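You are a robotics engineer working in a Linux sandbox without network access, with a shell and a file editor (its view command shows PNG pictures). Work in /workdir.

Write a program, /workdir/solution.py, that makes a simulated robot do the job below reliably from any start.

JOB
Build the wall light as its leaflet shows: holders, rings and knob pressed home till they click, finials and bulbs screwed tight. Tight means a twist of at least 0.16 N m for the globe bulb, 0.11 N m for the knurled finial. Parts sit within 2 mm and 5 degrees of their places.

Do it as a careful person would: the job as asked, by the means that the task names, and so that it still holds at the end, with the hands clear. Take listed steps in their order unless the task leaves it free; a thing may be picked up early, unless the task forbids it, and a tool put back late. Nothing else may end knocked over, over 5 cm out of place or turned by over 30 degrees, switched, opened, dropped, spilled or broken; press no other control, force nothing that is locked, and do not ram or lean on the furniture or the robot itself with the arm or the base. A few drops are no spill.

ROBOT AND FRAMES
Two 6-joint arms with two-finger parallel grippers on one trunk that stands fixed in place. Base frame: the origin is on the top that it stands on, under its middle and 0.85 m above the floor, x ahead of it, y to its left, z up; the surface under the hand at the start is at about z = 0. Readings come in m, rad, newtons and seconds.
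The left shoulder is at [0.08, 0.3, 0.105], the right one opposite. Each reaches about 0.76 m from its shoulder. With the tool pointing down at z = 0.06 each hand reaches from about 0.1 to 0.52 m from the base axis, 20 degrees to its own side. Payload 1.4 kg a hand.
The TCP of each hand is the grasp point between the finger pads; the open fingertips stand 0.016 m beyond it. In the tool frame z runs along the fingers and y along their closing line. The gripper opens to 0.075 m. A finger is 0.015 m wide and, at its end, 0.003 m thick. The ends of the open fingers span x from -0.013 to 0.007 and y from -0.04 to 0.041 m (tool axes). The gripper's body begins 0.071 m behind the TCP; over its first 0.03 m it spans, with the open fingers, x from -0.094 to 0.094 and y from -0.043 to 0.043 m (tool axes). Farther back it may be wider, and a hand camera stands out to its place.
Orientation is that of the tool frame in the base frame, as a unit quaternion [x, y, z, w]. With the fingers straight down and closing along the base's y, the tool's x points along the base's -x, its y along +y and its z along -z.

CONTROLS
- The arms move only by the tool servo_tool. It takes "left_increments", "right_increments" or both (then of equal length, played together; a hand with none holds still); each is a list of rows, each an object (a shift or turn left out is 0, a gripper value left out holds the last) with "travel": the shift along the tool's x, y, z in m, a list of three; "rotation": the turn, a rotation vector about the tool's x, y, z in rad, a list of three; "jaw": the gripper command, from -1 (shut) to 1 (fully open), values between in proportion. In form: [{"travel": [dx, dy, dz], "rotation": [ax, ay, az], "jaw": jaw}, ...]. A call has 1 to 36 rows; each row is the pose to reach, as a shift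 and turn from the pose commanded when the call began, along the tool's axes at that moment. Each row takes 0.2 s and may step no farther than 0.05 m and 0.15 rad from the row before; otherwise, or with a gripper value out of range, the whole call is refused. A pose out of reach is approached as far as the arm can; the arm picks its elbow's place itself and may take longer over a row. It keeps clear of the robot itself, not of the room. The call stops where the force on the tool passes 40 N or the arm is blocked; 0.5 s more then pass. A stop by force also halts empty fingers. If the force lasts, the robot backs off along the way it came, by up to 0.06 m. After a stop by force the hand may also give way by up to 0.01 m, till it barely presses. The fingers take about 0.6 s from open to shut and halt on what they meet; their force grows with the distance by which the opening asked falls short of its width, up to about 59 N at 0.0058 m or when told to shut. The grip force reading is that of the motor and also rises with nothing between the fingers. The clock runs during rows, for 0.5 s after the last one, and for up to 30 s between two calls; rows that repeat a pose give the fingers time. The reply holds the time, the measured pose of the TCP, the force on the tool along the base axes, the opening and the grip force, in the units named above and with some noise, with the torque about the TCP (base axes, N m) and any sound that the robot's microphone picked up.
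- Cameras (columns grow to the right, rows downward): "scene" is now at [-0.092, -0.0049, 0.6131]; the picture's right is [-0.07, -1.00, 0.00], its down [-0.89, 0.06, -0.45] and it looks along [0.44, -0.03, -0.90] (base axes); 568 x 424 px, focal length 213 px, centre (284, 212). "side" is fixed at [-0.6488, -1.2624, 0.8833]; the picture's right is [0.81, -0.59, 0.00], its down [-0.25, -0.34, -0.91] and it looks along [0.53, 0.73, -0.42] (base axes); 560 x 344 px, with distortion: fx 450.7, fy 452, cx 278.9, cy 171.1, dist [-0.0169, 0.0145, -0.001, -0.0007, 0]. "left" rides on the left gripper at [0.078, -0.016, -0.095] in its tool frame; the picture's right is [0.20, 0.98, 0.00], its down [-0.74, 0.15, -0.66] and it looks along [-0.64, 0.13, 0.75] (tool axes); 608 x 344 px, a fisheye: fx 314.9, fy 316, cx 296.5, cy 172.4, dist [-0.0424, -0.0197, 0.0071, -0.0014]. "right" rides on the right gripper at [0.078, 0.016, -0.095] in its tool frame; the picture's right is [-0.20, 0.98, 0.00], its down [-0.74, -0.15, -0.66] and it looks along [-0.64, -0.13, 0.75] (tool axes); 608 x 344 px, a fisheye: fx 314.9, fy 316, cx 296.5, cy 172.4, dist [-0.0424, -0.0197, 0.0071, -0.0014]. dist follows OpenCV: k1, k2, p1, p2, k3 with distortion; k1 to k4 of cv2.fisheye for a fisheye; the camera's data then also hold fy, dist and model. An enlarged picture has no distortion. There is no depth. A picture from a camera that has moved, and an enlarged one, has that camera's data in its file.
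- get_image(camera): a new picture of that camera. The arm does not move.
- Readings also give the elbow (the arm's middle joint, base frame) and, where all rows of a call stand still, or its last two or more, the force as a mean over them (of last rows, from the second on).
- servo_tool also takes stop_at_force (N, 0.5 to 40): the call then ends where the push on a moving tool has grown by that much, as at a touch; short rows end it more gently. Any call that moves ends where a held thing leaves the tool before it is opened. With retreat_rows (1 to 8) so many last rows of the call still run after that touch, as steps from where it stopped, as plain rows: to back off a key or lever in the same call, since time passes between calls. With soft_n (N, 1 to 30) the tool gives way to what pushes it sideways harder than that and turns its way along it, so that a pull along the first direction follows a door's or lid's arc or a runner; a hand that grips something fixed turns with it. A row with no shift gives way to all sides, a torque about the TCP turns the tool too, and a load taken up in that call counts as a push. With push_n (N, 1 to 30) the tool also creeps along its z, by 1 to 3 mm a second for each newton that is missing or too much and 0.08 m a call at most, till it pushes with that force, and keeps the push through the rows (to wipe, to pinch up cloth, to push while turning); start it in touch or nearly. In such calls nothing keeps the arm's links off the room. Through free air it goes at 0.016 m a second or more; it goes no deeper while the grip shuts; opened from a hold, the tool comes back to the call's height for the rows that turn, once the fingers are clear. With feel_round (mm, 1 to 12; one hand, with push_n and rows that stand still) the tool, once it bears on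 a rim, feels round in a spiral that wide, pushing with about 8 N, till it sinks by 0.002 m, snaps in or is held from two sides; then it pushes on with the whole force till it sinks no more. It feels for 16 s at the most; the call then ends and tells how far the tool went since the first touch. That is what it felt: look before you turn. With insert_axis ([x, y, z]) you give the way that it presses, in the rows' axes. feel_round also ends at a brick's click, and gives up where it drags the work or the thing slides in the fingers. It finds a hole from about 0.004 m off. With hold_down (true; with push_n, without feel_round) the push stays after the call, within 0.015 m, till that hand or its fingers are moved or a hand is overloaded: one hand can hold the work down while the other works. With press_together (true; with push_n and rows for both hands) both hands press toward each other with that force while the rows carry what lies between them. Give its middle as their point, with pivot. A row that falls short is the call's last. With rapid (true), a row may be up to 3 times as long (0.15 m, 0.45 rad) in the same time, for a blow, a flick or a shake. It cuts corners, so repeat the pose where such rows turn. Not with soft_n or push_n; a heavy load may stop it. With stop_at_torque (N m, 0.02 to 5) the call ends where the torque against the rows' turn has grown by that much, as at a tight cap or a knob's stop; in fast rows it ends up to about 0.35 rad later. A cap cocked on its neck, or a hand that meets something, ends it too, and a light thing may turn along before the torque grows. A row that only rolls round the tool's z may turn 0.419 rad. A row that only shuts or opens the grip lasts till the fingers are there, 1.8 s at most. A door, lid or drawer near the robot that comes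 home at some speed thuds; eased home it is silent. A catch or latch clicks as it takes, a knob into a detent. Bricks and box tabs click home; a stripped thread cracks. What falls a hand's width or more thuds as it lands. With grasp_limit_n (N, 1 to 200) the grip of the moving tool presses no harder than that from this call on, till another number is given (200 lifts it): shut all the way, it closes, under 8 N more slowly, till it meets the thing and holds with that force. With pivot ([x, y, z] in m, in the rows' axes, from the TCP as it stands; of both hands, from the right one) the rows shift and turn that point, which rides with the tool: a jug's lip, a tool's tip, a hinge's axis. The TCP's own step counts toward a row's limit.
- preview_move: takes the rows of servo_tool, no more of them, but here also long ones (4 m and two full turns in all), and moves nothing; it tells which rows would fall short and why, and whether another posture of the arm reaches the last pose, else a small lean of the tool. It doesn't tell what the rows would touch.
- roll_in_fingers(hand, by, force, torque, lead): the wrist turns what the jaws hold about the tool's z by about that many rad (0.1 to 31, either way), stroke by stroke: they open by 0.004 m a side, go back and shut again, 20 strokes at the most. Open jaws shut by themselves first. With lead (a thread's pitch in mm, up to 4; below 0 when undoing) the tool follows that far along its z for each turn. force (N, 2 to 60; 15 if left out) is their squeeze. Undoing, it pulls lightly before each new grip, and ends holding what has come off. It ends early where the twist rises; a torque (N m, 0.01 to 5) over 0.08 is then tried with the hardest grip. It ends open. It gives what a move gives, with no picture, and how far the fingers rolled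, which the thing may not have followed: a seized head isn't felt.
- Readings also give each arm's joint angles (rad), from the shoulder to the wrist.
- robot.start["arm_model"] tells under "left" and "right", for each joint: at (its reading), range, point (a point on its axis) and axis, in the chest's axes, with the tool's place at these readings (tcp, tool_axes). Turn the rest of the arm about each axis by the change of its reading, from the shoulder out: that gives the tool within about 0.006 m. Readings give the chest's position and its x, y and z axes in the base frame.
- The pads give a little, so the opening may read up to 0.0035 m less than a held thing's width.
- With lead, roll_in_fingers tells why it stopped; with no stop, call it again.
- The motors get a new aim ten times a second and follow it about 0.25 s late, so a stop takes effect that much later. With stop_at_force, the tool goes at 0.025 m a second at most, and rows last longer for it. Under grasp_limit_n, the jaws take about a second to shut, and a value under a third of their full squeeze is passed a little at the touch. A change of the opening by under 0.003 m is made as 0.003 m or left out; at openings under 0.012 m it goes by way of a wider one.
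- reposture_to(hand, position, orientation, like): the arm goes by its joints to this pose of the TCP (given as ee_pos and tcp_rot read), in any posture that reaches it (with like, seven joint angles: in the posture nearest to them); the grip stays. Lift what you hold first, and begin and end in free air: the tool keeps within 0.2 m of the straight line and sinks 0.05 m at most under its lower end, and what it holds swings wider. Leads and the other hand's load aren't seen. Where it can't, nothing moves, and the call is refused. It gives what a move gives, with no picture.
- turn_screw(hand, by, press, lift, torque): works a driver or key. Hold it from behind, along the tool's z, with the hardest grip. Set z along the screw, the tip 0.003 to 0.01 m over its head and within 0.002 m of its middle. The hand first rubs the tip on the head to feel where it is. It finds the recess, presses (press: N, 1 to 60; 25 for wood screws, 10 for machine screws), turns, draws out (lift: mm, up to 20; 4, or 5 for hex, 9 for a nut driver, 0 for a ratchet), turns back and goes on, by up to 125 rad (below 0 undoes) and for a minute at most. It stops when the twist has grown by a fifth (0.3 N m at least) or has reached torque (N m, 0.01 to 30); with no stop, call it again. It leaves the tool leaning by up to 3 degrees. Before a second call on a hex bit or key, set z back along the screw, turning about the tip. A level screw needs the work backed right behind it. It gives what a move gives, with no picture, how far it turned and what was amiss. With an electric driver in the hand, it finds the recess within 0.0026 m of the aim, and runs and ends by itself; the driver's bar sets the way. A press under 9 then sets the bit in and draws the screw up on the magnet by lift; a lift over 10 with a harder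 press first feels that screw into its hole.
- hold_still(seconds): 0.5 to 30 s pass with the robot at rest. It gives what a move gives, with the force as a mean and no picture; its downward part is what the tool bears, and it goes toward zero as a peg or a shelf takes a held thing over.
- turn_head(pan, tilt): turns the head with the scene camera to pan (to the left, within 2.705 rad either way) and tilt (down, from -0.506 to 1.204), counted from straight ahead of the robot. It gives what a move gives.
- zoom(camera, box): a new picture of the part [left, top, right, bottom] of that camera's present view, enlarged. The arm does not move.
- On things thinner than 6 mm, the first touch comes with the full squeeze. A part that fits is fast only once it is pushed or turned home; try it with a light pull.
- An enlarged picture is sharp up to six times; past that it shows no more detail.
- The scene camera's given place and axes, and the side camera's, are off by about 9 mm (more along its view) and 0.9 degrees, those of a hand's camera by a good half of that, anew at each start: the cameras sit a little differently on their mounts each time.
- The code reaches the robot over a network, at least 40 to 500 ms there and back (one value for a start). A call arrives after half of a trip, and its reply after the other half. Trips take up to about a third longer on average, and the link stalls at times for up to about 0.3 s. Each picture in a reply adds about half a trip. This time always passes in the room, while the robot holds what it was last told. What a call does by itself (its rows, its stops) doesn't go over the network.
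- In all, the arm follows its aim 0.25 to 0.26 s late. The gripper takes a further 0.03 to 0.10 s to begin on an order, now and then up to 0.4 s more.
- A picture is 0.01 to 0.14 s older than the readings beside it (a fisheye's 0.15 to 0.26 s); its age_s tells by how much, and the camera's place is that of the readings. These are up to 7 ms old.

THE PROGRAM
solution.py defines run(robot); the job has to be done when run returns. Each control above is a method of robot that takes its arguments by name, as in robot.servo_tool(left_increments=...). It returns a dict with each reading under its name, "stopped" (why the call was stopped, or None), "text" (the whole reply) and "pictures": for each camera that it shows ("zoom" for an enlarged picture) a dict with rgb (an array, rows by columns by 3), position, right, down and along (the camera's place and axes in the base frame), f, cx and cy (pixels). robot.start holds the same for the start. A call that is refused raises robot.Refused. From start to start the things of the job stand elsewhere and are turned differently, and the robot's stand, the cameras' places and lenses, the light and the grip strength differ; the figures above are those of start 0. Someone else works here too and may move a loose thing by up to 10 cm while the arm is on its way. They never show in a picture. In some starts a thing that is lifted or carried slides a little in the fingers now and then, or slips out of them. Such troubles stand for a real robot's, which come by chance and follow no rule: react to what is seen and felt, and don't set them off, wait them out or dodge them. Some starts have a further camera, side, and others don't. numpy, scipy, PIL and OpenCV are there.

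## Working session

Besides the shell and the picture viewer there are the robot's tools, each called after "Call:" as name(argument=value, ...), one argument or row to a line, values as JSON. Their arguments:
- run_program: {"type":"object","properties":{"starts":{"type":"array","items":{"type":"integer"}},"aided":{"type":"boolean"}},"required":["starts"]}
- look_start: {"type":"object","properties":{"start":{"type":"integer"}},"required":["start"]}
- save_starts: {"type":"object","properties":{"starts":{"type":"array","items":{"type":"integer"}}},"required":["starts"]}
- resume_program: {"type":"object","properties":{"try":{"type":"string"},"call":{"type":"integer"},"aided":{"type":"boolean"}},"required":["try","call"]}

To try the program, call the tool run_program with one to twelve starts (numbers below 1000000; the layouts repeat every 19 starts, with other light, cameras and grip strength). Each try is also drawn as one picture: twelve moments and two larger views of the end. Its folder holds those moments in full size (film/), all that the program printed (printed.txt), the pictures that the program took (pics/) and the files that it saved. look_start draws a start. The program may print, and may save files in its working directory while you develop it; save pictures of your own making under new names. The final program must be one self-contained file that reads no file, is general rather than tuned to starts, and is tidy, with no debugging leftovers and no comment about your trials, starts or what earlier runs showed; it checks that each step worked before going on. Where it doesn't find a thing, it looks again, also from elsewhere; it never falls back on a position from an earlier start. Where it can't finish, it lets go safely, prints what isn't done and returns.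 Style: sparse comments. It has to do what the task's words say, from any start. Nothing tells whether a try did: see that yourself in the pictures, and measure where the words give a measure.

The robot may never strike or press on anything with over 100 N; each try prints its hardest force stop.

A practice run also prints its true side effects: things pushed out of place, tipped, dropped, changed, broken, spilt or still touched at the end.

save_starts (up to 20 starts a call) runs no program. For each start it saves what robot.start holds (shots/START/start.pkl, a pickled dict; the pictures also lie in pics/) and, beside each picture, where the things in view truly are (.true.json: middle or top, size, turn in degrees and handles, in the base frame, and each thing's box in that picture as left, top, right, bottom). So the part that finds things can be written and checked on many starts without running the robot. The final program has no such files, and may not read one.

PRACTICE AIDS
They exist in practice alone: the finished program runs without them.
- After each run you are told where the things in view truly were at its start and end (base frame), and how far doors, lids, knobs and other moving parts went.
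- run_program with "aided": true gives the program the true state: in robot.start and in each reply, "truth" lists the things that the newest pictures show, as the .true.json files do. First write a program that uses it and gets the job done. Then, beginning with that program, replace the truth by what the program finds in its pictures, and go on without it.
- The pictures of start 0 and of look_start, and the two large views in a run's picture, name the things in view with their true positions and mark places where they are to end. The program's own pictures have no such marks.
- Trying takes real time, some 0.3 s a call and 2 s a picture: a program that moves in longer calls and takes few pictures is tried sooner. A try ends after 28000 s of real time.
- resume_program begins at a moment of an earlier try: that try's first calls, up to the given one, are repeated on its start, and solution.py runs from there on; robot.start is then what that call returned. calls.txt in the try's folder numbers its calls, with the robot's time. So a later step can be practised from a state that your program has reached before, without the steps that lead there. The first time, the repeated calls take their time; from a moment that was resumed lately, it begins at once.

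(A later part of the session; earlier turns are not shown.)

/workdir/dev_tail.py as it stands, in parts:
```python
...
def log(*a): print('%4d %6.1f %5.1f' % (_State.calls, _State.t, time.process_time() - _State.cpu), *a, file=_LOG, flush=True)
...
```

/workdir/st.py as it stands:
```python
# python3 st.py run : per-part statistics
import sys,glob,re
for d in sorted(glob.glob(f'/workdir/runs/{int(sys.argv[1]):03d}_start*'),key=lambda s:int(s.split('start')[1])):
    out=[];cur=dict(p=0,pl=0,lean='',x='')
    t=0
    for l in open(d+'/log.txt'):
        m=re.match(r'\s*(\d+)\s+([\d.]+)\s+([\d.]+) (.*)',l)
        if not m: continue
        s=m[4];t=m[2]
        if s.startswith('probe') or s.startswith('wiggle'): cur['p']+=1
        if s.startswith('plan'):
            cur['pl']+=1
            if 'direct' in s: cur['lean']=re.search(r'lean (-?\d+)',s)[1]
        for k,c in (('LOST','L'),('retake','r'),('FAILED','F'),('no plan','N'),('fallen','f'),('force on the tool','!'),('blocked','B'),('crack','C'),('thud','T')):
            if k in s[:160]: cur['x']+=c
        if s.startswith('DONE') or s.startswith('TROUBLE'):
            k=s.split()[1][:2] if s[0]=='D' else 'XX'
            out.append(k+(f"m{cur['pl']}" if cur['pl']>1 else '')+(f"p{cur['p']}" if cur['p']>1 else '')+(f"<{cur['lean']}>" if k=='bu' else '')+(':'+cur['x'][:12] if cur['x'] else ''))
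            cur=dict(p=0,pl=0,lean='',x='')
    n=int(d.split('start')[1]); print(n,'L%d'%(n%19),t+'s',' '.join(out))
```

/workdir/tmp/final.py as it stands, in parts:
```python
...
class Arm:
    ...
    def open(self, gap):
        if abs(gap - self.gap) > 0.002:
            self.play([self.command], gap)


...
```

Call:
run_program(
  starts=[104,123,100,44,45,105,107,111,112,103,108,110],
)

```text
start 104: the program ran to its end; ended at 2302 s after 1046 calls; force stops 0; side effects: none; picture: runs/045_start104/film.png
truly, at the start (base frame, m): light backboard middle [0.309, 0.199, 0.027], turned 12.0 degrees; rosette middle [0.305, 0.405, 0.011], turned -90.0 degrees; amber shade middle [0.238, -0.024, 0.012], turned -90.0 degrees; rosette middle [0.296, 0.48, 0.011], turned 35.0 degrees; amber shade middle [0.238, -0.112, 0.012], turned -90.0 degrees; rosette middle [0.305, 0.561, 0.011], turned -90.0 degrees; amber shade middle [0.238, -0.2, 0.012], turned -90.0 degrees; cover plate middle [0.408, 0.49, 0.013], turned -90.0 degrees; lamp holder middle [0.218, 0.498, 0.017], turned -11.0 degrees; shade ring middle [0.302, 0.0, 0.013], turned 112.0 degrees; globe bulb middle [0.452, 0.115, 0.02], turned -104.0 degrees; lamp holder middle [0.082, 0.476, 0.013], turned 117.0 degrees; shade ring middle [0.331, -0.126, 0.013], turned 44.0 degrees; globe bulb middle [0.396, -0.108, 0.042], turned -90.0 degrees; lamp holder middle [0.143, 0.552, 0.013], turned 112.0 degrees; shade ring middle [0.318, -0.184, 0.013], turned -90.0 degrees
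truly, at the end (base frame, m): light backboard middle [0.308, 0.2, 0.027], turned 13.0 degrees; rosette middle [0.227, 0.196, 0.05], turned -93.0 degrees; amber shade middle [0.227, 0.195, 0.063], turned -48.0 degrees; rosette middle [0.383, 0.23, 0.05], turned 18.0 degrees; amber shade middle [0.305, 0.214, 0.063], turned 27.0 degrees; rosette middle [0.306, 0.213, 0.05], turned -139.0 degrees; amber shade middle [0.383, 0.23, 0.063], turned -34.0 degrees; cover plate middle [0.305, 0.213, 0.036], turned -167.0 degrees; lamp holder middle [0.383, 0.231, 0.048], turned 103.0 degrees; shade ring middle [0.227, 0.196, 0.067], turned -136.0 degrees; globe bulb middle [0.383, 0.231, 0.092], turned -165.0 degrees; lamp holder middle [0.305, 0.213, 0.048], turned -92.0 degrees; shade ring middle [0.305, 0.213, 0.067], turned -154.0 degrees; globe bulb middle [0.227, 0.196, 0.092], turned -61.0 degrees; lamp holder middle [0.227, 0.196, 0.048], turned -120.0 degrees; shade ring middle [0.383, 0.231, 0.067], turned -63.0 degrees
left: []

start 123: the program ran to its end; ended at 2103 s after 945 calls; force stops 0; side effects: none; picture: runs/045_start123/film.png
truly, at the start (base frame, m): light backboard middle [0.309, 0.199, 0.027], turned 12.0 degrees; rosette middle [0.305, 0.405, 0.011], turned -90.0 degrees; amber shade middle [0.238, -0.024, 0.012], turned -90.0 degrees; rosette middle [0.296, 0.48, 0.011], turned 35.0 degrees; amber shade middle [0.238, -0.112, 0.012], turned -90.0 degrees; rosette middle [0.305, 0.561, 0.011], turned -90.0 degrees; amber shade middle [0.238, -0.2, 0.012], turned -90.0 degrees; cover plate middle [0.408, 0.49, 0.013], turned -90.0 degrees; lamp holder middle [0.218, 0.498, 0.017], turned -11.0 degrees; shade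 ring middle [0.302, 0.0, 0.013], turned 112.0 degrees; globe bulb middle [0.452, 0.115, 0.02], turned -104.0 degrees; lamp holder middle [0.082, 0.476, 0.013], turned 117.0 degrees; shade ring middle [0.331, -0.126, 0.013], turned 44.0 degrees; globe bulb middle [0.396, -0.108, 0.042], turned -90.0 degrees; lamp holder middle [0.143, 0.552, 0.013], turned 112.0 degrees; shade ring middle [0.318, -0.184, 0.013], turned -90.0 degrees
truly, at the end (base frame, m): light backboard middle [0.308, 0.199, 0.027], turned 12.0 degrees; rosette middle [0.383, 0.229, 0.05], turned -124.0 degrees; amber shade middle [0.227, 0.195, 0.063], turned -34.0 degrees; rosette middle [0.306, 0.212, 0.05], turned 2.0 degrees; amber shade middle [0.306, 0.212, 0.063], turned 26.0 degrees; rosette middle [0.227, 0.195, 0.05], turned -124.0 degrees; amber shade middle [0.384, 0.229, 0.063], turned -16.0 degrees; cover plate middle [0.305, 0.211, 0.036], turned -168.0 degrees; lamp holder middle [0.384, 0.229, 0.048], turned -72.0 degrees; shade ring middle [0.228, 0.195, 0.067], turned 167.0 degrees; globe bulb middle [0.384, 0.229, 0.092], turned 172.0 degrees; lamp holder middle [0.306, 0.212, 0.048], turned 88.0 degrees; shade ring middle [0.306, 0.212, 0.067], turned -154.0 degrees; globe bulb middle [0.228, 0.195, 0.092], turned -59.0 degrees; lamp holder middle [0.228, 0.195, 0.048], turned 57.0 degrees; shade ring middle [0.384, 0.229, 0.067], turned -48.0 degrees
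left: []

start 100: the program ran to its end; ended at 1559 s after 705 calls; force stops 0; side effects: vlight ring is still touched; picture: runs/045_start100/film.png
truly, at the start (base frame, m): light backboard middle [0.344, 0.2, 0.027], turned -97.0 degrees; rosette middle [0.305, 0.405, 0.011], turned -90.0 degrees; amber shade middle [0.238, -0.024, 0.012], turned -90.0 degrees; rosette middle [0.305, 0.483, 0.011], turned -90.0 degrees; amber shade middle [0.238, -0.112, 0.012], turned -90.0 degrees; rosette middle [0.273, 0.575, 0.011], turned -16.0 degrees; amber shade middle [0.238, -0.2, 0.012], turned -90.0 degrees; cover plate middle [0.408, 0.49, 0.013], turned -90.0 degrees; lamp holder middle [0.149, 0.496, 0.013], turned 176.0 degrees; shade ring middle [0.318, -0.024, 0.013], turned -90.0 degrees; globe bulb middle [0.396, -0.024, 0.042], turned -90.0 degrees; lamp holder middle [0.088, 0.527, 0.013], turned -116.0 degrees; shade ring middle [0.333, -0.079, 0.013], turned 8.0 degrees; globe bulb middle [0.396, -0.108, 0.042], turned -90.0 degrees; lamp holder middle [0.128, 0.39, 0.013], turned -80.0 degrees; shade ring middle [0.318, -0.184, 0.013], turned -90.0 degrees
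truly, at the end (base frame, m): light backboard middle [0.344, 0.2, 0.027], turned -97.0 degrees; rosette middle [0.367, 0.278, 0.05], turned -75.0 degrees; amber shade middle [0.366, 0.279, 0.063], turned 3.0 degrees; rosette middle [0.347, 0.12, 0.05], turned 175.0 degrees; amber shade middle [0.356, 0.199, 0.063], turned -172.0 degrees; rosette middle [0.357, 0.198, 0.05], turned -172.0 degrees; amber shade middle [0.346, 0.119, 0.063], turned -51.0 degrees; cover plate middle [0.356, 0.199, 0.036], turned 82.0 degrees; lamp holder middle [0.367, 0.278, 0.048], turned 176.0 degrees; shade ring middle [0.367, 0.278, 0.067], turned -8.0 degrees; globe bulb middle [0.396, -0.024, 0.042], turned -90.0 degrees; lamp holder middle [0.357, 0.199, 0.048], turned 143.0 degrees; shade ring middle [0.357, 0.199, 0.067], turned 165.0 degrees; globe bulb middle [0.396, -0.108, 0.042], turned -90.0 degrees; lamp holder middle [0.346, 0.119, 0.048], turned -151.0 degrees; shade ring middle [0.346, 0.119, 0.067], turned -66.0 degrees
the right arm finds no way to its rest
left: ['3 x bulb', '1 x knob']

start 44: the program ran to its end; ended at 2978 s after 1232 calls; force stops 0; side effects: none; picture: runs/045_start44/film.png
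truly, at the start (base frame, m): light backboard middle [0.289, 0.291, 0.027], turned 8.0 degrees; rosette middle [0.305, 0.505, 0.011], turned -90.0 degrees; amber shade middle [0.238, 0.076, 0.012], turned -90.0 degrees; rosette middle [0.305, 0.583, 0.011], turned -90.0 degrees; amber shade middle [0.238, -0.012, 0.012], turned -90.0 degrees; rosette middle [0.305, 0.661, 0.011], turned -90.0 degrees; amber shade middle [0.238, -0.1, 0.012], turned -90.0 degrees; cover plate middle [0.408, 0.59, 0.013], turned -90.0 degrees; lamp holder middle [0.155, 0.712, 0.013], turned -87.0 degrees; shade ring middle [0.332, 0.025, 0.013], turned 109.0 degrees; globe bulb middle [0.395, 0.1, 0.03], turned -44.0 degrees; lamp holder middle [0.139, 0.641, 0.013], turned -126.0 degrees; shade ring middle [0.332, -0.031, 0.013], turned 104.0 degrees; globe bulb middle [0.421, 0.023, 0.024], turned 92.0 degrees; lamp holder middle [0.096, 0.481, 0.013], turned 56.0 degrees; shade ring middle [0.318, -0.084, 0.013], turned -90.0 degrees
truly, at the end (base frame, m): light backboard middle [0.289, 0.291, 0.027], turned 8.0 degrees; rosette middle [0.287, 0.305, 0.05], turned -127.0 degrees; amber shade middle [0.287, 0.305, 0.063], turned -24.0 degrees; rosette middle [0.367, 0.316, 0.05], turned -127.0 degrees; amber shade middle [0.207, 0.293, 0.063], turned -32.0 degrees; rosette middle [0.207, 0.293, 0.05], turned -143.0 degrees; amber shade middle [0.366, 0.316, 0.063], turned 7.0 degrees; cover plate middle [0.288, 0.304, 0.036], turned -172.0 degrees; lamp holder middle [0.287, 0.304, 0.048], turned 87.0 degrees; shade ring middle [0.208, 0.293, 0.067], turned 162.0 degrees; globe bulb middle [0.208, 0.293, 0.092], turned -130.0 degrees; lamp holder middle [0.366, 0.316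, 0.048], turned 71.0 degrees; shade ring middle [0.287, 0.304, 0.067], turned -174.0 degrees; globe bulb middle [0.287, 0.304, 0.092], turned -170.0 degrees; lamp holder middle [0.208, 0.293, 0.048], turned 140.0 degrees; shade ring middle [0.366, 0.316, 0.067], turned -112.0 degrees
left: []

start 45: the program ran to its end; ended at 2155 s after 1029 calls; force stops 0; side effects: none; picture: runs/045_start45/film.png
truly, at the start (base frame, m): light backboard middle [0.309, 0.286, 0.027], turned -147.0 degrees; rosette middle [0.278, 0.485, 0.011], turned -133.0 degrees; amber shade middle [0.241, 0.088, 0.012], turned -92.0 degrees; rosette middle [0.305, 0.583, 0.011], turned -90.0 degrees; amber shade middle [0.239, 0.0, 0.012], turned -92.0 degrees; rosette middle [0.338, 0.66, 0.011], turned 176.0 degrees; amber shade middle [0.236, -0.088, 0.012], turned -92.0 degrees; cover plate middle [0.408, 0.59, 0.013], turned -90.0 degrees; lamp holder middle [0.225, 0.549, 0.018], turned 52.0 degrees; shade ring middle [0.321, 0.085, 0.013], turned -92.0 degrees; globe bulb middle [0.429, 0.074, 0.024], turned 22.0 degrees; lamp holder middle [0.118, 0.468, 0.013], turned 164.0 degrees; shade ring middle [0.319, 0.005, 0.013], turned -92.0 degrees; globe bulb middle [0.397, -0.001, 0.042], turned -92.0 degrees; lamp holder middle [0.125, 0.602, 0.013], turned 94.0 degrees; shade ring middle [0.316, -0.075, 0.013], turned -92.0 degrees
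truly, at the end (base frame, m): light backboard middle [0.308, 0.286, 0.027], turned -147.0 degrees; rosette middle [0.315, 0.275, 0.05], turned -176.0 degrees; amber shade middle [0.383, 0.318, 0.063], turned -44.0 degrees; rosette middle [0.383, 0.319, 0.05], turned -117.0 degrees; amber shade middle [0.316, 0.274, 0.063], turned -31.0 degrees; rosette middle [0.249, 0.231, 0.05], turned 73.0 degrees; amber shade middle [0.249, 0.232, 0.063], turned -1.0 degrees; cover plate middle [0.316, 0.274, 0.036], turned -147.0 degrees; lamp holder middle [0.248, 0.232, 0.048], turned 76.0 degrees; shade ring middle [0.383, 0.319, 0.067], turned -89.0 degrees; globe bulb middle [0.316, 0.275, 0.092], turned 152.0 degrees; lamp holder middle [0.383, 0.319, 0.048], turned -175.0 degrees; shade ring middle [0.316, 0.275, 0.067], turned 45.0 degrees; globe bulb middle [0.383, 0.319, 0.092], turned -58.0 degrees; lamp holder middle [0.316, 0.275, 0.048], turned 78.0 degrees; shade ring middle [0.248, 0.232, 0.067], turned 45.0 degrees
left: []

start 105: the program ran to its end; ended at 2136 s after 952 calls; force stops 0; side effects: none; picture: runs/045_start105/film.png
truly, at the start (base frame, m): light backboard middle [0.319, 0.288, 0.027], turned -92.0 degrees; rosette middle [0.305, 0.505, 0.011], turned -90.0 degrees; amber shade middle [0.238, 0.076, 0.012], turned -90.0 degrees; rosette middle [0.305, 0.583, 0.011], turned -90.0 degrees; amber shade middle [0.257, -0.011, 0.012], turned 93.0 degrees; rosette middle [0.323, 0.679, 0.011], turned 16.0 degrees; amber shade middle [0.238, -0.1, 0.012], turned -90.0 degrees; cover plate middle [0.408, 0.59, 0.013], turned -90.0 degrees; lamp holder middle [0.148, 0.458, 0.013], turned -126.0 degrees; shade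 ring middle [0.325, 0.066, 0.013], turned -43.0 degrees; globe bulb middle [0.44, 0.107, 0.023], turned 63.0 degrees; lamp holder middle [0.124, 0.533, 0.013], turned -54.0 degrees; shade ring middle [0.318, -0.004, 0.013], turned -90.0 degrees; globe bulb middle [0.396, -0.008, 0.042], turned -90.0 degrees; lamp holder middle [0.177, 0.632, 0.013], turned 89.0 degrees; shade ring middle [0.318, -0.084, 0.013], turned -90.0 degrees
truly, at the end (base frame, m): light backboard middle [0.32, 0.288, 0.027], turned -92.0 degrees; rosette middle [0.334, 0.288, 0.05], turned 149.0 degrees; amber shade middle [0.336, 0.367, 0.063], turned 12.0 degrees; rosette middle [0.337, 0.368, 0.05], turned -92.0 degrees; amber shade middle [0.332, 0.288, 0.063], turned 52.0 degrees; rosette middle [0.33, 0.209, 0.05], turned -2.0 degrees; amber shade middle [0.329, 0.208, 0.063], turned -46.0 degrees; cover plate middle [0.333, 0.289, 0.036], turned 88.0 degrees; lamp holder middle [0.333, 0.288, 0.048], turned -156.0 degrees; shade ring middle [0.337, 0.368, 0.067], turned 15.0 degrees; globe bulb middle [0.33, 0.208, 0.092], turned -180.0 degrees; lamp holder middle [0.337, 0.368, 0.048], turned -167.0 degrees; shade ring middle [0.333, 0.288, 0.067], turned 27.0 degrees; globe bulb middle [0.337, 0.368, 0.092], turned -45.0 degrees; lamp holder middle [0.33, 0.208, 0.048], turned 47.0 degrees; shade ring middle [0.33, 0.208, 0.067], turned 42.0 degrees
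left: []

start 107: the program ran to its end; ended at 2076 s after 948 calls; force stops 0; side effects: none; picture: runs/045_start107/film.png
truly, at the start (base frame, m): light backboard middle [0.292, 0.292, 0.027], turned 54.0 degrees; rosette middle [0.305, 0.505, 0.011], turned -90.0 degrees; amber shade middle [0.238, 0.076, 0.012], turned -90.0 degrees; rosette middle [0.295, 0.593, 0.011], turned -65.0 degrees; amber shade middle [0.238, -0.012, 0.012], turned -90.0 degrees; rosette middle [0.259, 0.684, 0.011], turned -149.0 degrees; amber shade middle [0.238, -0.1, 0.012], turned -90.0 degrees; cover plate middle [0.408, 0.59, 0.013], turned -90.0 degrees; lamp holder middle [0.073, 0.531, 0.013], turned -28.0 degrees; shade ring middle [0.316, 0.077, 0.013], turned -88.0 degrees; globe bulb middle [0.356, 0.083, 0.025], turned 146.0 degrees; lamp holder middle [0.174, 0.561, 0.012], turned 163.0 degrees; shade ring middle [0.306, 0.018, 0.013], turned 9.0 degrees; globe bulb middle [0.423, -0.017, 0.027], turned 77.0 degrees; lamp holder middle [0.242, 0.635, 0.017], turned 57.0 degrees; shade ring middle [0.323, -0.07, 0.013], turned 147.0 degrees
truly, at the end (base frame, m): light backboard middle [0.292, 0.292, 0.027], turned 54.0 degrees; rosette middle [0.235, 0.235, 0.05], turned -82.0 degrees; amber shade middle [0.234, 0.235, 0.063], turned -19.0 degrees; rosette middle [0.281, 0.3, 0.05], turned -86.0 degrees; amber shade middle [0.282, 0.299, 0.063], turned -7.0 degrees; rosette middle [0.329, 0.365, 0.05], turned -140.0 degrees; amber shade middle [0.328, 0.365, 0.063], turned 9.0 degrees; cover plate middle [0.283, 0.299, 0.036], turned -126.0 degrees; lamp holder middle [0.235, 0.235, 0.048], turned 158.0 degrees; shade ring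 middle [0.329, 0.364, 0.067], turned -64.0 degrees; globe bulb middle [0.235, 0.235, 0.092], turned 153.0 degrees; lamp holder middle [0.329, 0.364, 0.048], turned -162.0 degrees; shade ring middle [0.235, 0.235, 0.067], turned 33.0 degrees; globe bulb middle [0.282, 0.3, 0.092], turned -178.0 degrees; lamp holder middle [0.282, 0.3, 0.048], turned -3.0 degrees; shade ring middle [0.282, 0.3, 0.067], turned 112.0 degrees
left: []

start 111: the program ran to its end; ended at 1847 s after 902 calls; force stops 0; side effects: none; picture: runs/045_start111/film.png
truly, at the start (base frame, m): light backboard middle [0.348, 0.301, 0.027], turned -89.0 degrees; rosette middle [0.304, 0.486, 0.011], turned -48.0 degrees; amber shade middle [0.238, 0.076, 0.012], turned -90.0 degrees; rosette middle [0.305, 0.583, 0.011], turned -90.0 degrees; amber shade middle [0.238, -0.012, 0.012], turned -90.0 degrees; rosette middle [0.321, 0.688, 0.011], turned -47.0 degrees; amber shade middle [0.238, -0.1, 0.012], turned -90.0 degrees; cover plate middle [0.408, 0.59, 0.013], turned -90.0 degrees; lamp holder middle [0.103, 0.478, 0.013], turned -54.0 degrees; shade ring middle [0.317, 0.1, 0.013], turned -45.0 degrees; globe bulb middle [0.396, 0.076, 0.042], turned -90.0 degrees; lamp holder middle [0.085, 0.642, 0.013], turned 18.0 degrees; shade ring middle [0.336, 0.011, 0.013], turned -12.0 degrees; globe bulb middle [0.434, -0.035, 0.024], turned -95.0 degrees; lamp holder middle [0.135, 0.55, 0.013], turned -156.0 degrees; shade ring middle [0.331, -0.056, 0.013], turned 39.0 degrees
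truly, at the end (base frame, m): light backboard middle [0.348, 0.302, 0.027], turned -89.0 degrees; rosette middle [0.362, 0.302, 0.05], turned 149.0 degrees; amber shade middle [0.238, 0.076, 0.012], turned -90.0 degrees; rosette middle [0.361, 0.381, 0.05], turned -90.0 degrees; amber shade middle [0.238, -0.012, 0.012], turned -90.0 degrees; rosette middle [0.421, 0.399, 0.006], turned -30.0 degrees; amber shade middle [0.238, -0.1, 0.012], turned -90.0 degrees; cover plate middle [0.361, 0.301, 0.036], turned 91.0 degrees; lamp holder middle [0.361, 0.302, 0.048], turned -72.0 degrees; shade ring middle [0.317, 0.1, 0.013], turned -45.0 degrees; globe bulb middle [0.396, 0.076, 0.042], turned -90.0 degrees; lamp holder middle [0.36, 0.382, 0.048], turned 111.0 degrees; shade ring middle [0.336, 0.011, 0.013], turned -12.0 degrees; globe bulb middle [0.434, -0.035, 0.024], turned -95.0 degrees; lamp holder middle [0.362, 0.222, 0.048], turned -16.0 degrees; shade ring middle [0.331, -0.056, 0.013], turned 39.0 degrees
no rosette is to be found
left: ['1 x rosette', '3 x shade', '3 x ring', '3 x bulb', '1 x knob']

start 112: the program ran to its end; ended at 748 s after 304 calls; force stops 0; side effects: none; picture: runs/045_start112/film.png
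truly, at the start (base frame, m): light backboard middle [0.308, 0.086, 0.027], turned -60.0 degrees; rosette middle [0.326, 0.29, 0.011], turned 142.0 degrees; amber shade middle [0.238, -0.124, 0.012], turned -90.0 degrees; rosette middle [0.24, 0.431, 0.011], turned 117.0 degrees; amber shade middle [0.238, -0.212, 0.012], turned -90.0 degrees; rosette middle [0.332, 0.443, 0.011], turned -4.0 degrees; amber shade middle [0.238, -0.3, 0.012], turned -90.0 degrees; cover plate middle [0.408, 0.39, 0.013], turned -90.0 degrees; lamp holder middle [0.082, 0.436, 0.012], turned 152.0 degrees; shade ring middle [0.326, -0.133, 0.013], turned 71.0 degrees; globe bulb middle [0.396, -0.124, 0.042], turned -90.0 degrees; lamp holder middle [0.137, 0.283, 0.012], turned -18.0 degrees; shade ring middle [0.301, -0.19, 0.013], turned 167.0 degrees; globe bulb middle [0.437, -0.221, 0.024], turned 3.0 degrees; lamp holder middle [0.078, 0.516, 0.013], turned 8.0 degrees; shade ring middle [0.312, -0.309, 0.013], turned 23.0 degrees
truly, at the end (base frame, m): light backboard middle [0.307, 0.086, 0.027], turned -60.0 degrees; rosette middle [0.326, 0.29, 0.011], turned 142.0 degrees; amber shade middle [0.238, -0.124, 0.012], turned -90.0 degrees; rosette middle [0.24, 0.431, 0.011], turned 117.0 degrees; amber shade middle [0.238, -0.212, 0.012], turned -90.0 degrees; rosette middle [0.332, 0.443, 0.011], turned -4.0 degrees; amber shade middle [0.238, -0.3, 0.012], turned -90.0 degrees; cover plate middle [0.408, 0.39, 0.013], turned -90.0 degrees; lamp holder middle [0.319, 0.092, 0.048], turned -11.0 degrees; shade ring middle [0.326, -0.133, 0.013], turned 71.0 degrees; globe bulb middle [0.396, -0.124, 0.042], turned -90.0 degrees; lamp holder middle [0.137, 0.283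, 0.012], turned -18.0 degrees; shade ring middle [0.301, -0.19, 0.013], turned 167.0 degrees; globe bulb middle [0.437, -0.221, 0.024], turned 3.0 degrees; lamp holder middle [0.279, 0.162, 0.048], turned 131.0 degrees; shade ring middle [0.312, -0.309, 0.013], turned 23.0 degrees
no holder is to be found
left: ['1 x holder', '1 x plate', '2 x finial', '3 x rosette', '3 x shade', '3 x ring', '3 x bulb', '1 x knob']

start 103: the program ran to its end; ended at 2400 s after 1050 calls; force stops 0; side effects: none; picture: runs/045_start103/film.png
truly, at the start (base frame, m): light backboard middle [0.266, 0.301, 0.027], turned 123.0 degrees; rosette middle [0.305, 0.505, 0.011], turned -90.0 degrees; amber shade middle [0.238, 0.076, 0.012], turned -90.0 degrees; rosette middle [0.305, 0.583, 0.011], turned -90.0 degrees; amber shade middle [0.238, -0.012, 0.012], turned -90.0 degrees; rosette middle [0.272, 0.66, 0.011], turned 154.0 degrees; amber shade middle [0.238, -0.1, 0.012], turned -90.0 degrees; cover plate middle [0.408, 0.59, 0.013], turned -90.0 degrees; lamp holder middle [0.088, 0.456, 0.013], turned 165.0 degrees; shade ring middle [0.318, 0.076, 0.013], turned -90.0 degrees; globe bulb middle [0.396, 0.076, 0.042], turned -90.0 degrees; lamp holder middle [0.225, 0.542, 0.018], turned -171.0 degrees; shade ring middle [0.329, -0.032, 0.013], turned -6.0 degrees; globe bulb middle [0.396, -0.008, 0.042], turned -90.0 degrees; lamp holder middle [0.059, 0.606, 0.013], turned 114.0 degrees; shade ring middle [0.318, -0.084, 0.013], turned -90.0 degrees
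truly, at the end (base frame, m): light backboard middle [0.267, 0.302, 0.027], turned 123.0 degrees; rosette middle [0.299, 0.228, 0.05], turned -146.0 degrees; amber shade middle [0.257, 0.294, 0.063], turned -73.0 degrees; rosette middle [0.256, 0.295, 0.05], turned -177.0 degrees; amber shade middle [0.3, 0.227, 0.063], turned -43.0 degrees; rosette middle [0.213, 0.363, 0.05], turned 176.0 degrees; amber shade middle [0.213, 0.362, 0.063], turned -27.0 degrees; cover plate middle [0.256, 0.295, 0.036], turned 123.0 degrees; lamp holder middle [0.256, 0.295, 0.048], turned 103.0 degrees; shade ring middle [0.256, 0.295, 0.067], turned -30.0 degrees; globe bulb middle [0.3, 0.227, 0.092], turned -73.0 degrees; lamp holder middle [0.213, 0.362, 0.048], turned 111.0 degrees; shade ring middle [0.3, 0.227, 0.067], turned 88.0 degrees; globe bulb middle [0.256, 0.295, 0.092], turned -39.0 degrees; lamp holder middle [0.3, 0.227, 0.048], turned 103.0 degrees; shade ring middle [0.213, 0.362, 0.067], turned 92.0 degrees
left: []

start 108: the program ran to its end; ended at 2115 s after 959 calls; force stops 0; side effects: none; picture: runs/045_start108/film.png
truly, at the start (base frame, m): light backboard middle [0.274, 0.208, 0.027], turned 159.0 degrees; rosette middle [0.305, 0.405, 0.011], turned -90.0 degrees; amber shade middle [0.238, -0.024, 0.012], turned -90.0 degrees; rosette middle [0.305, 0.483, 0.011], turned -90.0 degrees; amber shade middle [0.238, -0.112, 0.012], turned -90.0 degrees; rosette middle [0.235, 0.475, 0.011], turned -160.0 degrees; amber shade middle [0.238, -0.2, 0.012], turned -90.0 degrees; cover plate middle [0.408, 0.49, 0.013], turned -90.0 degrees; lamp holder middle [0.096, 0.455, 0.012], turned 166.0 degrees; shade ring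 middle [0.31, -0.032, 0.013], turned -31.0 degrees; globe bulb middle [0.396, -0.024, 0.042], turned -90.0 degrees; lamp holder middle [0.23, 0.573, 0.018], turned -51.0 degrees; shade ring middle [0.308, -0.091, 0.013], turned -10.0 degrees; globe bulb middle [0.426, -0.112, 0.024], turned 61.0 degrees; lamp holder middle [0.137, 0.55, 0.013], turned -144.0 degrees; shade ring middle [0.318, -0.184, 0.013], turned -90.0 degrees
truly, at the end (base frame, m): light backboard middle [0.275, 0.208, 0.027], turned 159.0 degrees; rosette middle [0.345, 0.168, 0.05], turned -126.0 degrees; amber shade middle [0.345, 0.168, 0.063], turned -52.0 degrees; rosette middle [0.196, 0.224, 0.05], turned -156.0 degrees; amber shade middle [0.271, 0.196, 0.063], turned -65.0 degrees; rosette middle [0.27, 0.196, 0.05], turned 148.0 degrees; amber shade middle [0.195, 0.224, 0.063], turned -7.0 degrees; cover plate middle [0.27, 0.196, 0.036], turned 159.0 degrees; lamp holder middle [0.27, 0.196, 0.048], turned -156.0 degrees; shade ring middle [0.345, 0.167, 0.067], turned 52.0 degrees; globe bulb middle [0.345, 0.167, 0.092], turned -61.0 degrees; lamp holder middle [0.195, 0.224, 0.048], turned 43.0 degrees; shade ring middle [0.27, 0.196, 0.067], turned 137.0 degrees; globe bulb middle [0.27, 0.196, 0.092], turned 145.0 degrees; lamp holder middle [0.345, 0.167, 0.048], turned -176.0 degrees; shade ring middle [0.195, 0.224, 0.067], turned -52.0 degrees
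left: []

start 110: the program ran to its end; ended at 2142 s after 892 calls; force stops 1, the hardest at 40 N; side effects: none; picture: runs/045_start110/film.png
truly, at the start (base frame, m): light backboard middle [0.31, 0.053, 0.027], turned -8.0 degrees; rosette middle [0.28, 0.249, 0.011], turned 179.0 degrees; amber shade middle [0.241, -0.156, 0.012], turned -88.0 degrees; rosette middle [0.241, 0.38, 0.011], turned 59.0 degrees; amber shade middle [0.245, -0.244, 0.012], turned -88.0 degrees; rosette middle [0.322, 0.346, 0.011], turned 104.0 degrees; amber shade middle [0.249, -0.332, 0.012], turned -88.0 degrees; cover plate middle [0.408, 0.34, 0.013], turned -90.0 degrees; lamp holder middle [0.178, 0.205, 0.013], turned -78.0 degrees; shade ring middle [0.33, -0.134, 0.013], turned 32.0 degrees; globe bulb middle [0.399, -0.149, 0.042], turned -88.0 degrees; lamp holder middle [0.235, 0.308, 0.031], turned -90.0 degrees; shade ring middle [0.345, -0.201, 0.013], turned -90.0 degrees; globe bulb middle [0.403, -0.233, 0.042], turned -88.0 degrees; lamp holder middle [0.113, 0.482, 0.012], turned -27.0 degrees; shade ring middle [0.345, -0.322, 0.013], turned 137.0 degrees
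truly, at the end (base frame, m): light backboard middle [0.31, 0.053, 0.027], turned -8.0 degrees; rosette middle [0.312, 0.065, 0.05], turned 171.0 degrees; amber shade middle [0.233, 0.077, 0.063], turned 37.0 degrees; rosette middle [0.232, 0.077, 0.05], turned 21.0 degrees; amber shade middle [0.312, 0.065, 0.063], turned 71.0 degrees; rosette middle [0.392, 0.054, 0.05], turned 52.0 degrees; amber shade middle [0.391, 0.054, 0.063], turned 39.0 degrees; cover plate middle [0.311, 0.065, 0.036], turned 172.0 degrees; lamp holder middle [0.312, 0.065, 0.048], turned -163.0 degrees; shade ring middle [0.233, 0.077, 0.067], turned -37.0 degrees; globe bulb middle [0.312, 0.065, 0.092], turned -56.0 degrees; lamp holder middle [0.233, 0.077, 0.048], turned -143.0 degrees; shade ring middle [0.391, 0.054, 0.067], turned 1.0 degrees; globe bulb middle [0.233, 0.077, 0.092], turned -32.0 degrees; lamp holder middle [0.391, 0.054, 0.048], turned -146.0 degrees; shade ring middle [0.312, 0.065, 0.067], turned -171.0 degrees
left: []
```

```bash
cd /workdir; python3 st.py 45; tail -40 runs/045_start100/log.txt | cut -c1-220
```

```text
44 L6 2977.2s hom4 hom3 hom3 plp4 fi fim4p2 rop4 rop4 rop4 shp3 shp3 shp3 ri ri ri bum2<30> bum6<30> bum3<36> kn
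45 L7 2155.2s hom3 hom3 hom3 plp3 fim3 fim3 rop4 rop4 rop4 shp3 shp4 shp3 ri ri ri bu<12> bum2<36> bum3p2<30> kn
100 L5 1556.7s hom2 hom2 hom9 plp3 fi fim2 rop4 rop4 rop4 shp3 shp3 shm2p3 ri ri ri XX
103 L8 2398.9s hom4 hom3 hom3 plp3 fim2p3 fim3p3:L rop4 rop4 rop4 shp3 shp3 shp3 ri rim2 ri bu<12> bu<12> bu<24> kn
104 L9 2302.0s hom4:L hom2 hom6:L plp3 fi fim2 rop4 rop4 rop4 shp3 shp3 shp3 rim2 ri ri bu<24> bu<36> bum2<30> kn
105 L10 2135.4s hom2 hom3p4 hom2 plp3 fim3 fim3 rop4 rop4 rop4 shp3 shp3 shp3 ri ri ri bu<12> bu<24> bum2<36> kn
107 L12 2075.5s hom2 hom2 hom3 plp3 fi fi rop4 rop4 rop4 shp3 shp3 shp3 ri ri ri bu<48> bum2<30> bum2<36> kn
108 L13 2114.4s hom3 hom3 hom3 plp3 fim2 fim3 rop4 rop4 rop4 shp3 shm2p3 shp3 ri rip2 ri bup2<12> bum2<30> bum2<36> kn
110 L15 2141.7s ho:! hom6:Lf hom4 plp3 fi fim2 rop4 rop4 rop4 shp3 shp3 shp3 ri ri ri bu<12> bu<18> bu<30> knm12
111 L16 1846.9s hom3:Lf hom8:LL hom20p3 plp8 fi fip3 rop4 rop4 XXm3:LNNfffffffff
112 L17 747.5s hom3 hom5 XXm16:NN
123 L9 2103.0s hom4 hom2 hom3 plp3 fim2:L fim2 rop5 rop4 rop4 shp3 shp3 shm2p3 ri ri ri bu<24> bu<36> bum2<30> kn
 683 1513.7 120.0 refind ring [np.float64(0.99)] [1.68 0.31 0.15] [0. 0. 1.] True
 686 1517.9 120.0 at part None [-0.33 -0.41 -0.01] [-1.   0.2  1.1]
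 687 1519.7 120.0 gripped 0.033 28.6 [ 0.17 -1.29 -1.7 ]
 690 1525.4 120.6 held ring 0.81 [-0.62  0.   -1.71 -1.39 -0.43  0.63] 0.81 [-0.39  0.05 -2.01 -0.78  2.34  0.35]
 691 1525.4 121.1 board 0.51 634 [ 0.4  -0.32  0.89 -2.81  0.36  4.79]
 693 1531.3 121.1 probe [-0.1  -0.17 16.69] [-0.82 -1.1   2.02] 14.2 [1.8 2.4 3. ]
 695 1534.6 121.1 press 6 [ 0.21 -0.4   0.3 ] [0.6 1.3 7.4] 0.0328
 696 1537.5 121.1 press 12 [-0.47 -0.52 -0.59] [-2.  -4.2 10.2] 0.0328
 697 1541.3 121.1 press 18 [-1.03 -1.98 -2.23] [-2.2 -2.6 16. ] 0.0328
 698 1546.1 121.2    * servo_tool None ['heard: snap']
 698 1546.1 121.2 press 24 [-3.31 -4.27 -6.32] [-1.8 -2.1 22.9] 0.0328
 700 1550.5 121.2 release 0.0367 0.0356
 702 1554.8 121.2 eased 0.0346 0.0336
 704 1556.7 121.7 board 0.51 360 [-0.32  0.55  1.81 -0.75 -0.79 -0.84]
 704 1556.7 121.8 place 0.79 97 (array([0.12, 0.03, 0.46, 3.45, 2.19, 0.  ]), array([ 0.16, -0.02]))
 704 1556.7 121.8 DONE ring (0.08, 0.013) True
 704 1556.7 121.8 == checkpoint ring2 call 704
 704 1556.7 122.6 plan bulb left direct cost 0.30 [400.29 -16.4   56.  ] lean 12 0.05 0.064 0.04 0.064 [367.86 286.45 105.  ] 0.001
 704 1556.7 122.8 TROUBLE the right arm finds no way to its rest
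 704 1556.7 122.8     bulb [400.3 -16.4  56. ] axis [0.   0.01 1.  ] score 0.87 sharp 1602 
 704 1556.7 122.8     bulb [ 401.1 -100.6   56.5] axis [0.01 0.   1.  ] score 0.88 sharp 1514 
 704 1556.7 122.8     bulb [ 402.  -184.8   56.8] axis [ 0. -0.  1.] score 0.90 sharp 1481 
 704 1556.7 122.8     finial [363.5 246.7  69. ] axis [0. 0. 1.] score 0.86 sharp 7092 fitted
 704 1556.7 122.8     finial [354.6 167.2  69. ] axis [0. 0. 1.] score 0.87 sharp 7089 fitted
 704 1556.7 122.8     holder [367.9 286.4  47.7] axis [0. 0. 1.] score 0.93 sharp 5522 fitted
 704 1556.7 122.8     holder [359.  206.9  47.7] axis [0. 0. 1.] score 0.95 sharp 5542 fitted
 704 1556.7 122.8     holder [350.2 127.4  47.7] axis [0. 0. 1.] score 0.86 sharp 5554 fitted
 704 1556.7 122.8     knob [115.  626.4   8. ] axis [ 0. -0.  1.] score 0.94 sharp 1746 
 704 1556.7 122.8     plate [359.  206.9  36. ] axis [0. 0. 1.] score 0.87 sharp 2185 fitted
 704 1556.7 122.8     ring [359.  206.9  67. ] axis [0. 0. 1.] score 0.90 sharp 7484 fitted
 704 1556.7 122.8     ring [367.9 286.4  67. ] axis [0. 0. 1.] score 0.96 sharp 7436 fitted
 704 1556.7 122.8     ring [350.2 127.4  67. ] axis [0. 0. 1.] score 0.99 sharp 7251 fitted
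 704 1556.7 122.8     rosette [367.9 286.4  50. ] axis [0. 0. 1.] score 0.98 sharp 6682 fitted
 704 1556.7 122.8     rosette [359.  206.9  50. ] axis [0. 0. 1.] score 0.96 sharp 6645 fitted
 704 1556.7 122.8     rosette [350.2 127.4  50. ] axis [0. 0. 1.] score 0.98 sharp 6642 fitted
 704 1556.7 122.8     shade [367.9 286.4  63. ] axis [0. 0. 1.] score 0.81 sharp 5589 fitted
 704 1556.7 122.8     shade [350.2 127.4  63. ] axis [0. 0. 1.] score 0.69 sharp 5369 fitted
 704 1556.7 122.8     shade [359.  206.9  63. ] axis [0. 0. 1.] score 0.86 sharp 5476 fitted
 704 1556.7 122.9 left: ['3 x bulb', '1 x knob']
 705 1556.7 122.9 end
```

View /workdir/runs/045_start100/film.png

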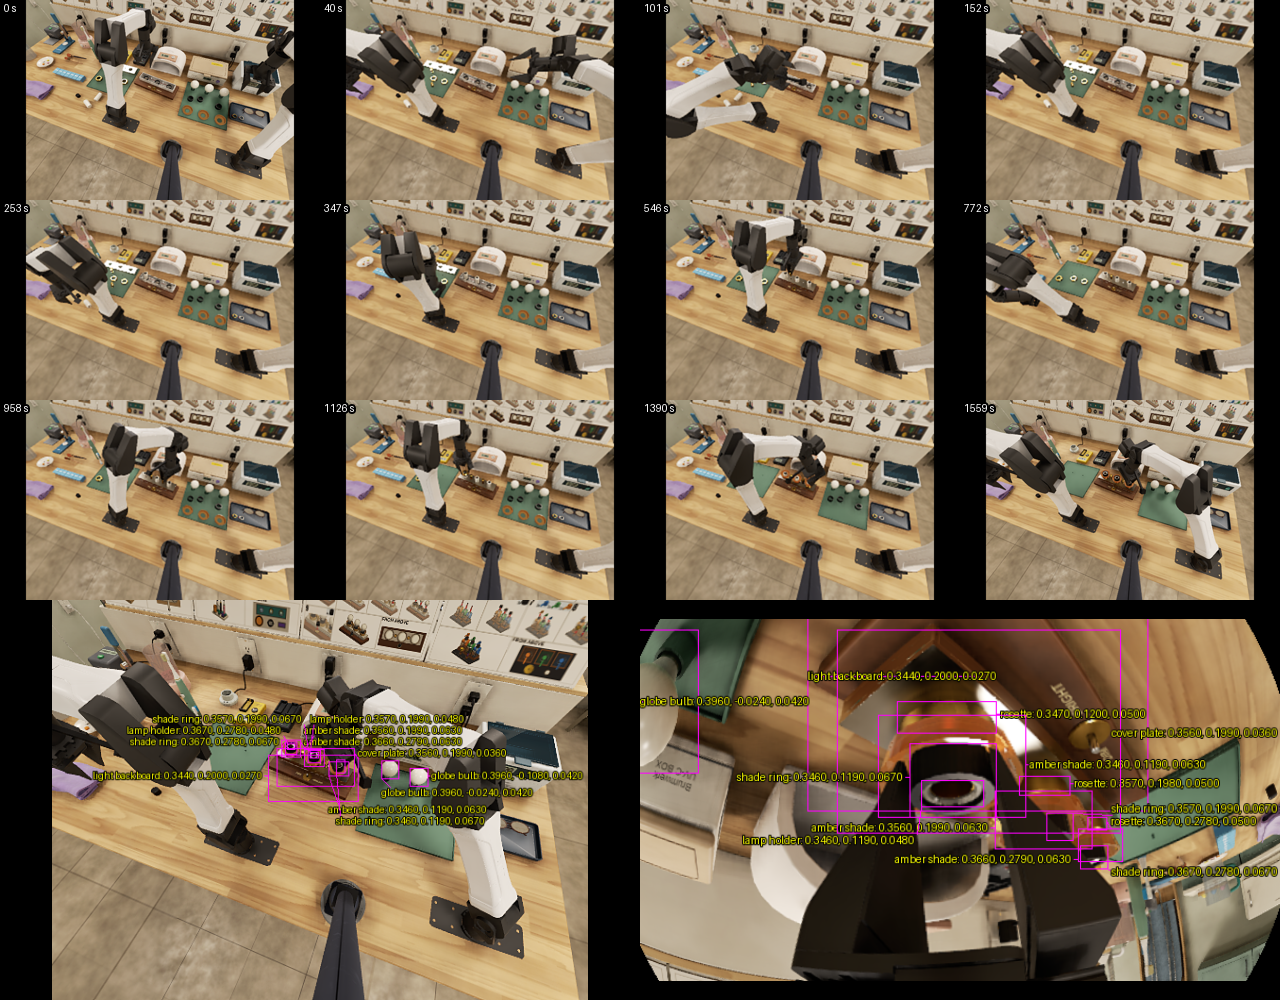

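```bash
cd /workdir && tail -8 runs/045_start100/calls.txt | cut -c1-400; for d in runs/045_*; do echo $d $(grep -E "release 0.036|eased" $d/log.txt | awk '{print $4,$5,$6}' | tr '\n' ';'); done; python3 - <<'EOF'
import re,glob,numpy as np
for f in sorted(glob.glob('/workdir/runs/045_*/log.txt')):
    d=[(float(a),float(b)) for a,b in re.findall(r'release (\S+) (\S+)',open(f).read())]
    print(f[14:27],' '.join('%.1f'%((b-a)*1e3) for a,b in d))
EOF
```

```text
698 1546.1 s servo_tool
699 1549.2 s servo_tool
700 1550.5 s servo_tool
701 1553.1 s servo_tool
702 1554.8 s servo_tool
703 1556.7 s servo_tool
704 1556.8 s zoom
705 1558.7 s zoom
runs/045_start100 release 0.0367 0.0367;release 0.0367 0.0367;release 0.0367 0.0356;eased 0.0346 0.0336;
runs/045_start103 release 0.0367 0.0371;release 0.0367 0.0367;release 0.0367 0.0369;
runs/045_start104 release 0.0367 0.0371;release 0.0367 0.0371;release 0.0367 0.0371;
runs/045_start105 release 0.0367 0.037;release 0.0367 0.0355;eased 0.034499999999999996 0.0336;release 0.0367 0.037;
runs/045_start107 release 0.0367 0.0367;release 0.0367 0.0372;release 0.0367 0.0369;
runs/045_start108 release 0.0367 0.037;release 0.0367 0.0366;release 0.0367 0.037;
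runs/045_start110 release 0.0367 0.0371;release 0.0367 0.0371;release 0.0367 0.0364;
runs/045_start111
runs/045_start112
runs/045_start123 release 0.0367 0.0365;release 0.0367 0.0369;release 0.0367 0.0369;
runs/045_start44 release 0.0367 0.0367;release 0.0367 0.0367;release 0.0367 0.0367;
runs/045_start45 release 0.0367 0.0368;release 0.0367 0.0371;release 0.0367 0.0368;
045_start100/ -0.0 -0.0 0.2 -0.0 0.6 -0.3 -0.0 -0.2 -0.3 0.0 -0.0 0.0 0.0 0.0 0.0 0.3 0.0 0.0 0.0 -1.1
045_start103/ -0.1 0.1 -0.3 -0.1 -0.1 -0.4 -0.0 0.2 -0.1 -0.2 -0.1 -0.1 0.0 -0.3 -0.1 0.5 0.5 -0.2 0.4 -0.2 0.4 0.0 0.2 0.2 -0.2 0.3 -0.3
045_start104/ -0.6 0.1 0.1 -0.3 0.3 -0.3 -0.3 -0.1 -0.1 0.0 -0.1 0.0 -0.4 0.0 0.0 0.3 0.3 0.4 0.4 0.4 -0.3 -0.3 -0.2 0.4 -0.2
045_start105/ -0.0 -0.0 0.2 -0.1 -0.0 -0.3 -0.4 0.1 -0.1 -0.1 0.5 -0.1 -0.1 -0.1 0.0 -0.3 -0.1 -0.1 -0.1 0.3 -1.2 0.3 0.1 0.0 0.3 0.3
045_start107/ -0.1 -0.1 0.2 -0.1 -0.1 0.2 -0.3 -0.1 -0.1 -0.1 -0.1 -0.1 -0.1 -0.6 -0.1 -0.1 0.0 0.5 0.2 0.2 0.3 0.5 -0.2 0.2 0.0
045_start108/ -0.0 -0.0 -0.0 -0.0 -0.4 -0.0 -0.0 -0.0 -0.4 -0.3 0.0 -0.3 0.3 0.0 -0.3 -0.2 0.4 -0.2 0.0 0.3 -0.4 0.3 -0.1 0.3 0.1 0.1 -0.2 0.1 -0.2 0.2
045_start110/ 0.1 -0.3 0.1 0.1 -0.4 0.1 -0.1 -0.2 -0.2 -0.1 -0.2 -0.1 -0.1 -0.1 -0.1 -0.1 -0.1 0.4 0.4 -0.3 -0.4 -0.4 -0.1 -0.1 0.2
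045_start111/ -0.1 0.2 0.2 0.2 -0.1 -0.4 -0.4 -0.4 -0.1 -0.1 -0.4 0.2 0.2 0.2 -0.1 -0.1 -0.1 -0.1 -0.2 -0.2
045_start112/ -0.0 -0.0 0.3 -0.0 -0.4
045_start123/ -0.1 -0.1 0.2 -0.1 0.2 -0.1 -0.4 -0.0 -0.1 -0.0 -0.5 -0.1 -0.1 -0.5 0.3 -0.1 -0.2 0.2 0.2 0.1 0.5 0.4 -0.2 0.0
045_start44/l -0.3 -0.0 -0.5 -0.0 0.2 -0.5 -0.0 -0.0 -0.0 -0.2 -0.2 0.0 0.0 -0.2 0.1 -0.1 -0.1 0.0 0.0 0.0 0.0 0.0 0.0 -0.4 -0.1 -0.2 -0.4 0.5 0.3 0.1
045_start45/l -0.2 -0.0 -0.0 -0.2 -0.0 -0.0 -0.2 0.1 -0.2 -0.1 0.1 0.0 -0.1 -0.1 -0.1 0.1 -0.3 -0.1 -0.1 0.1 0.4 0.1 0.2 0.1 0.4 -0.4 -0.5 -0.3
```

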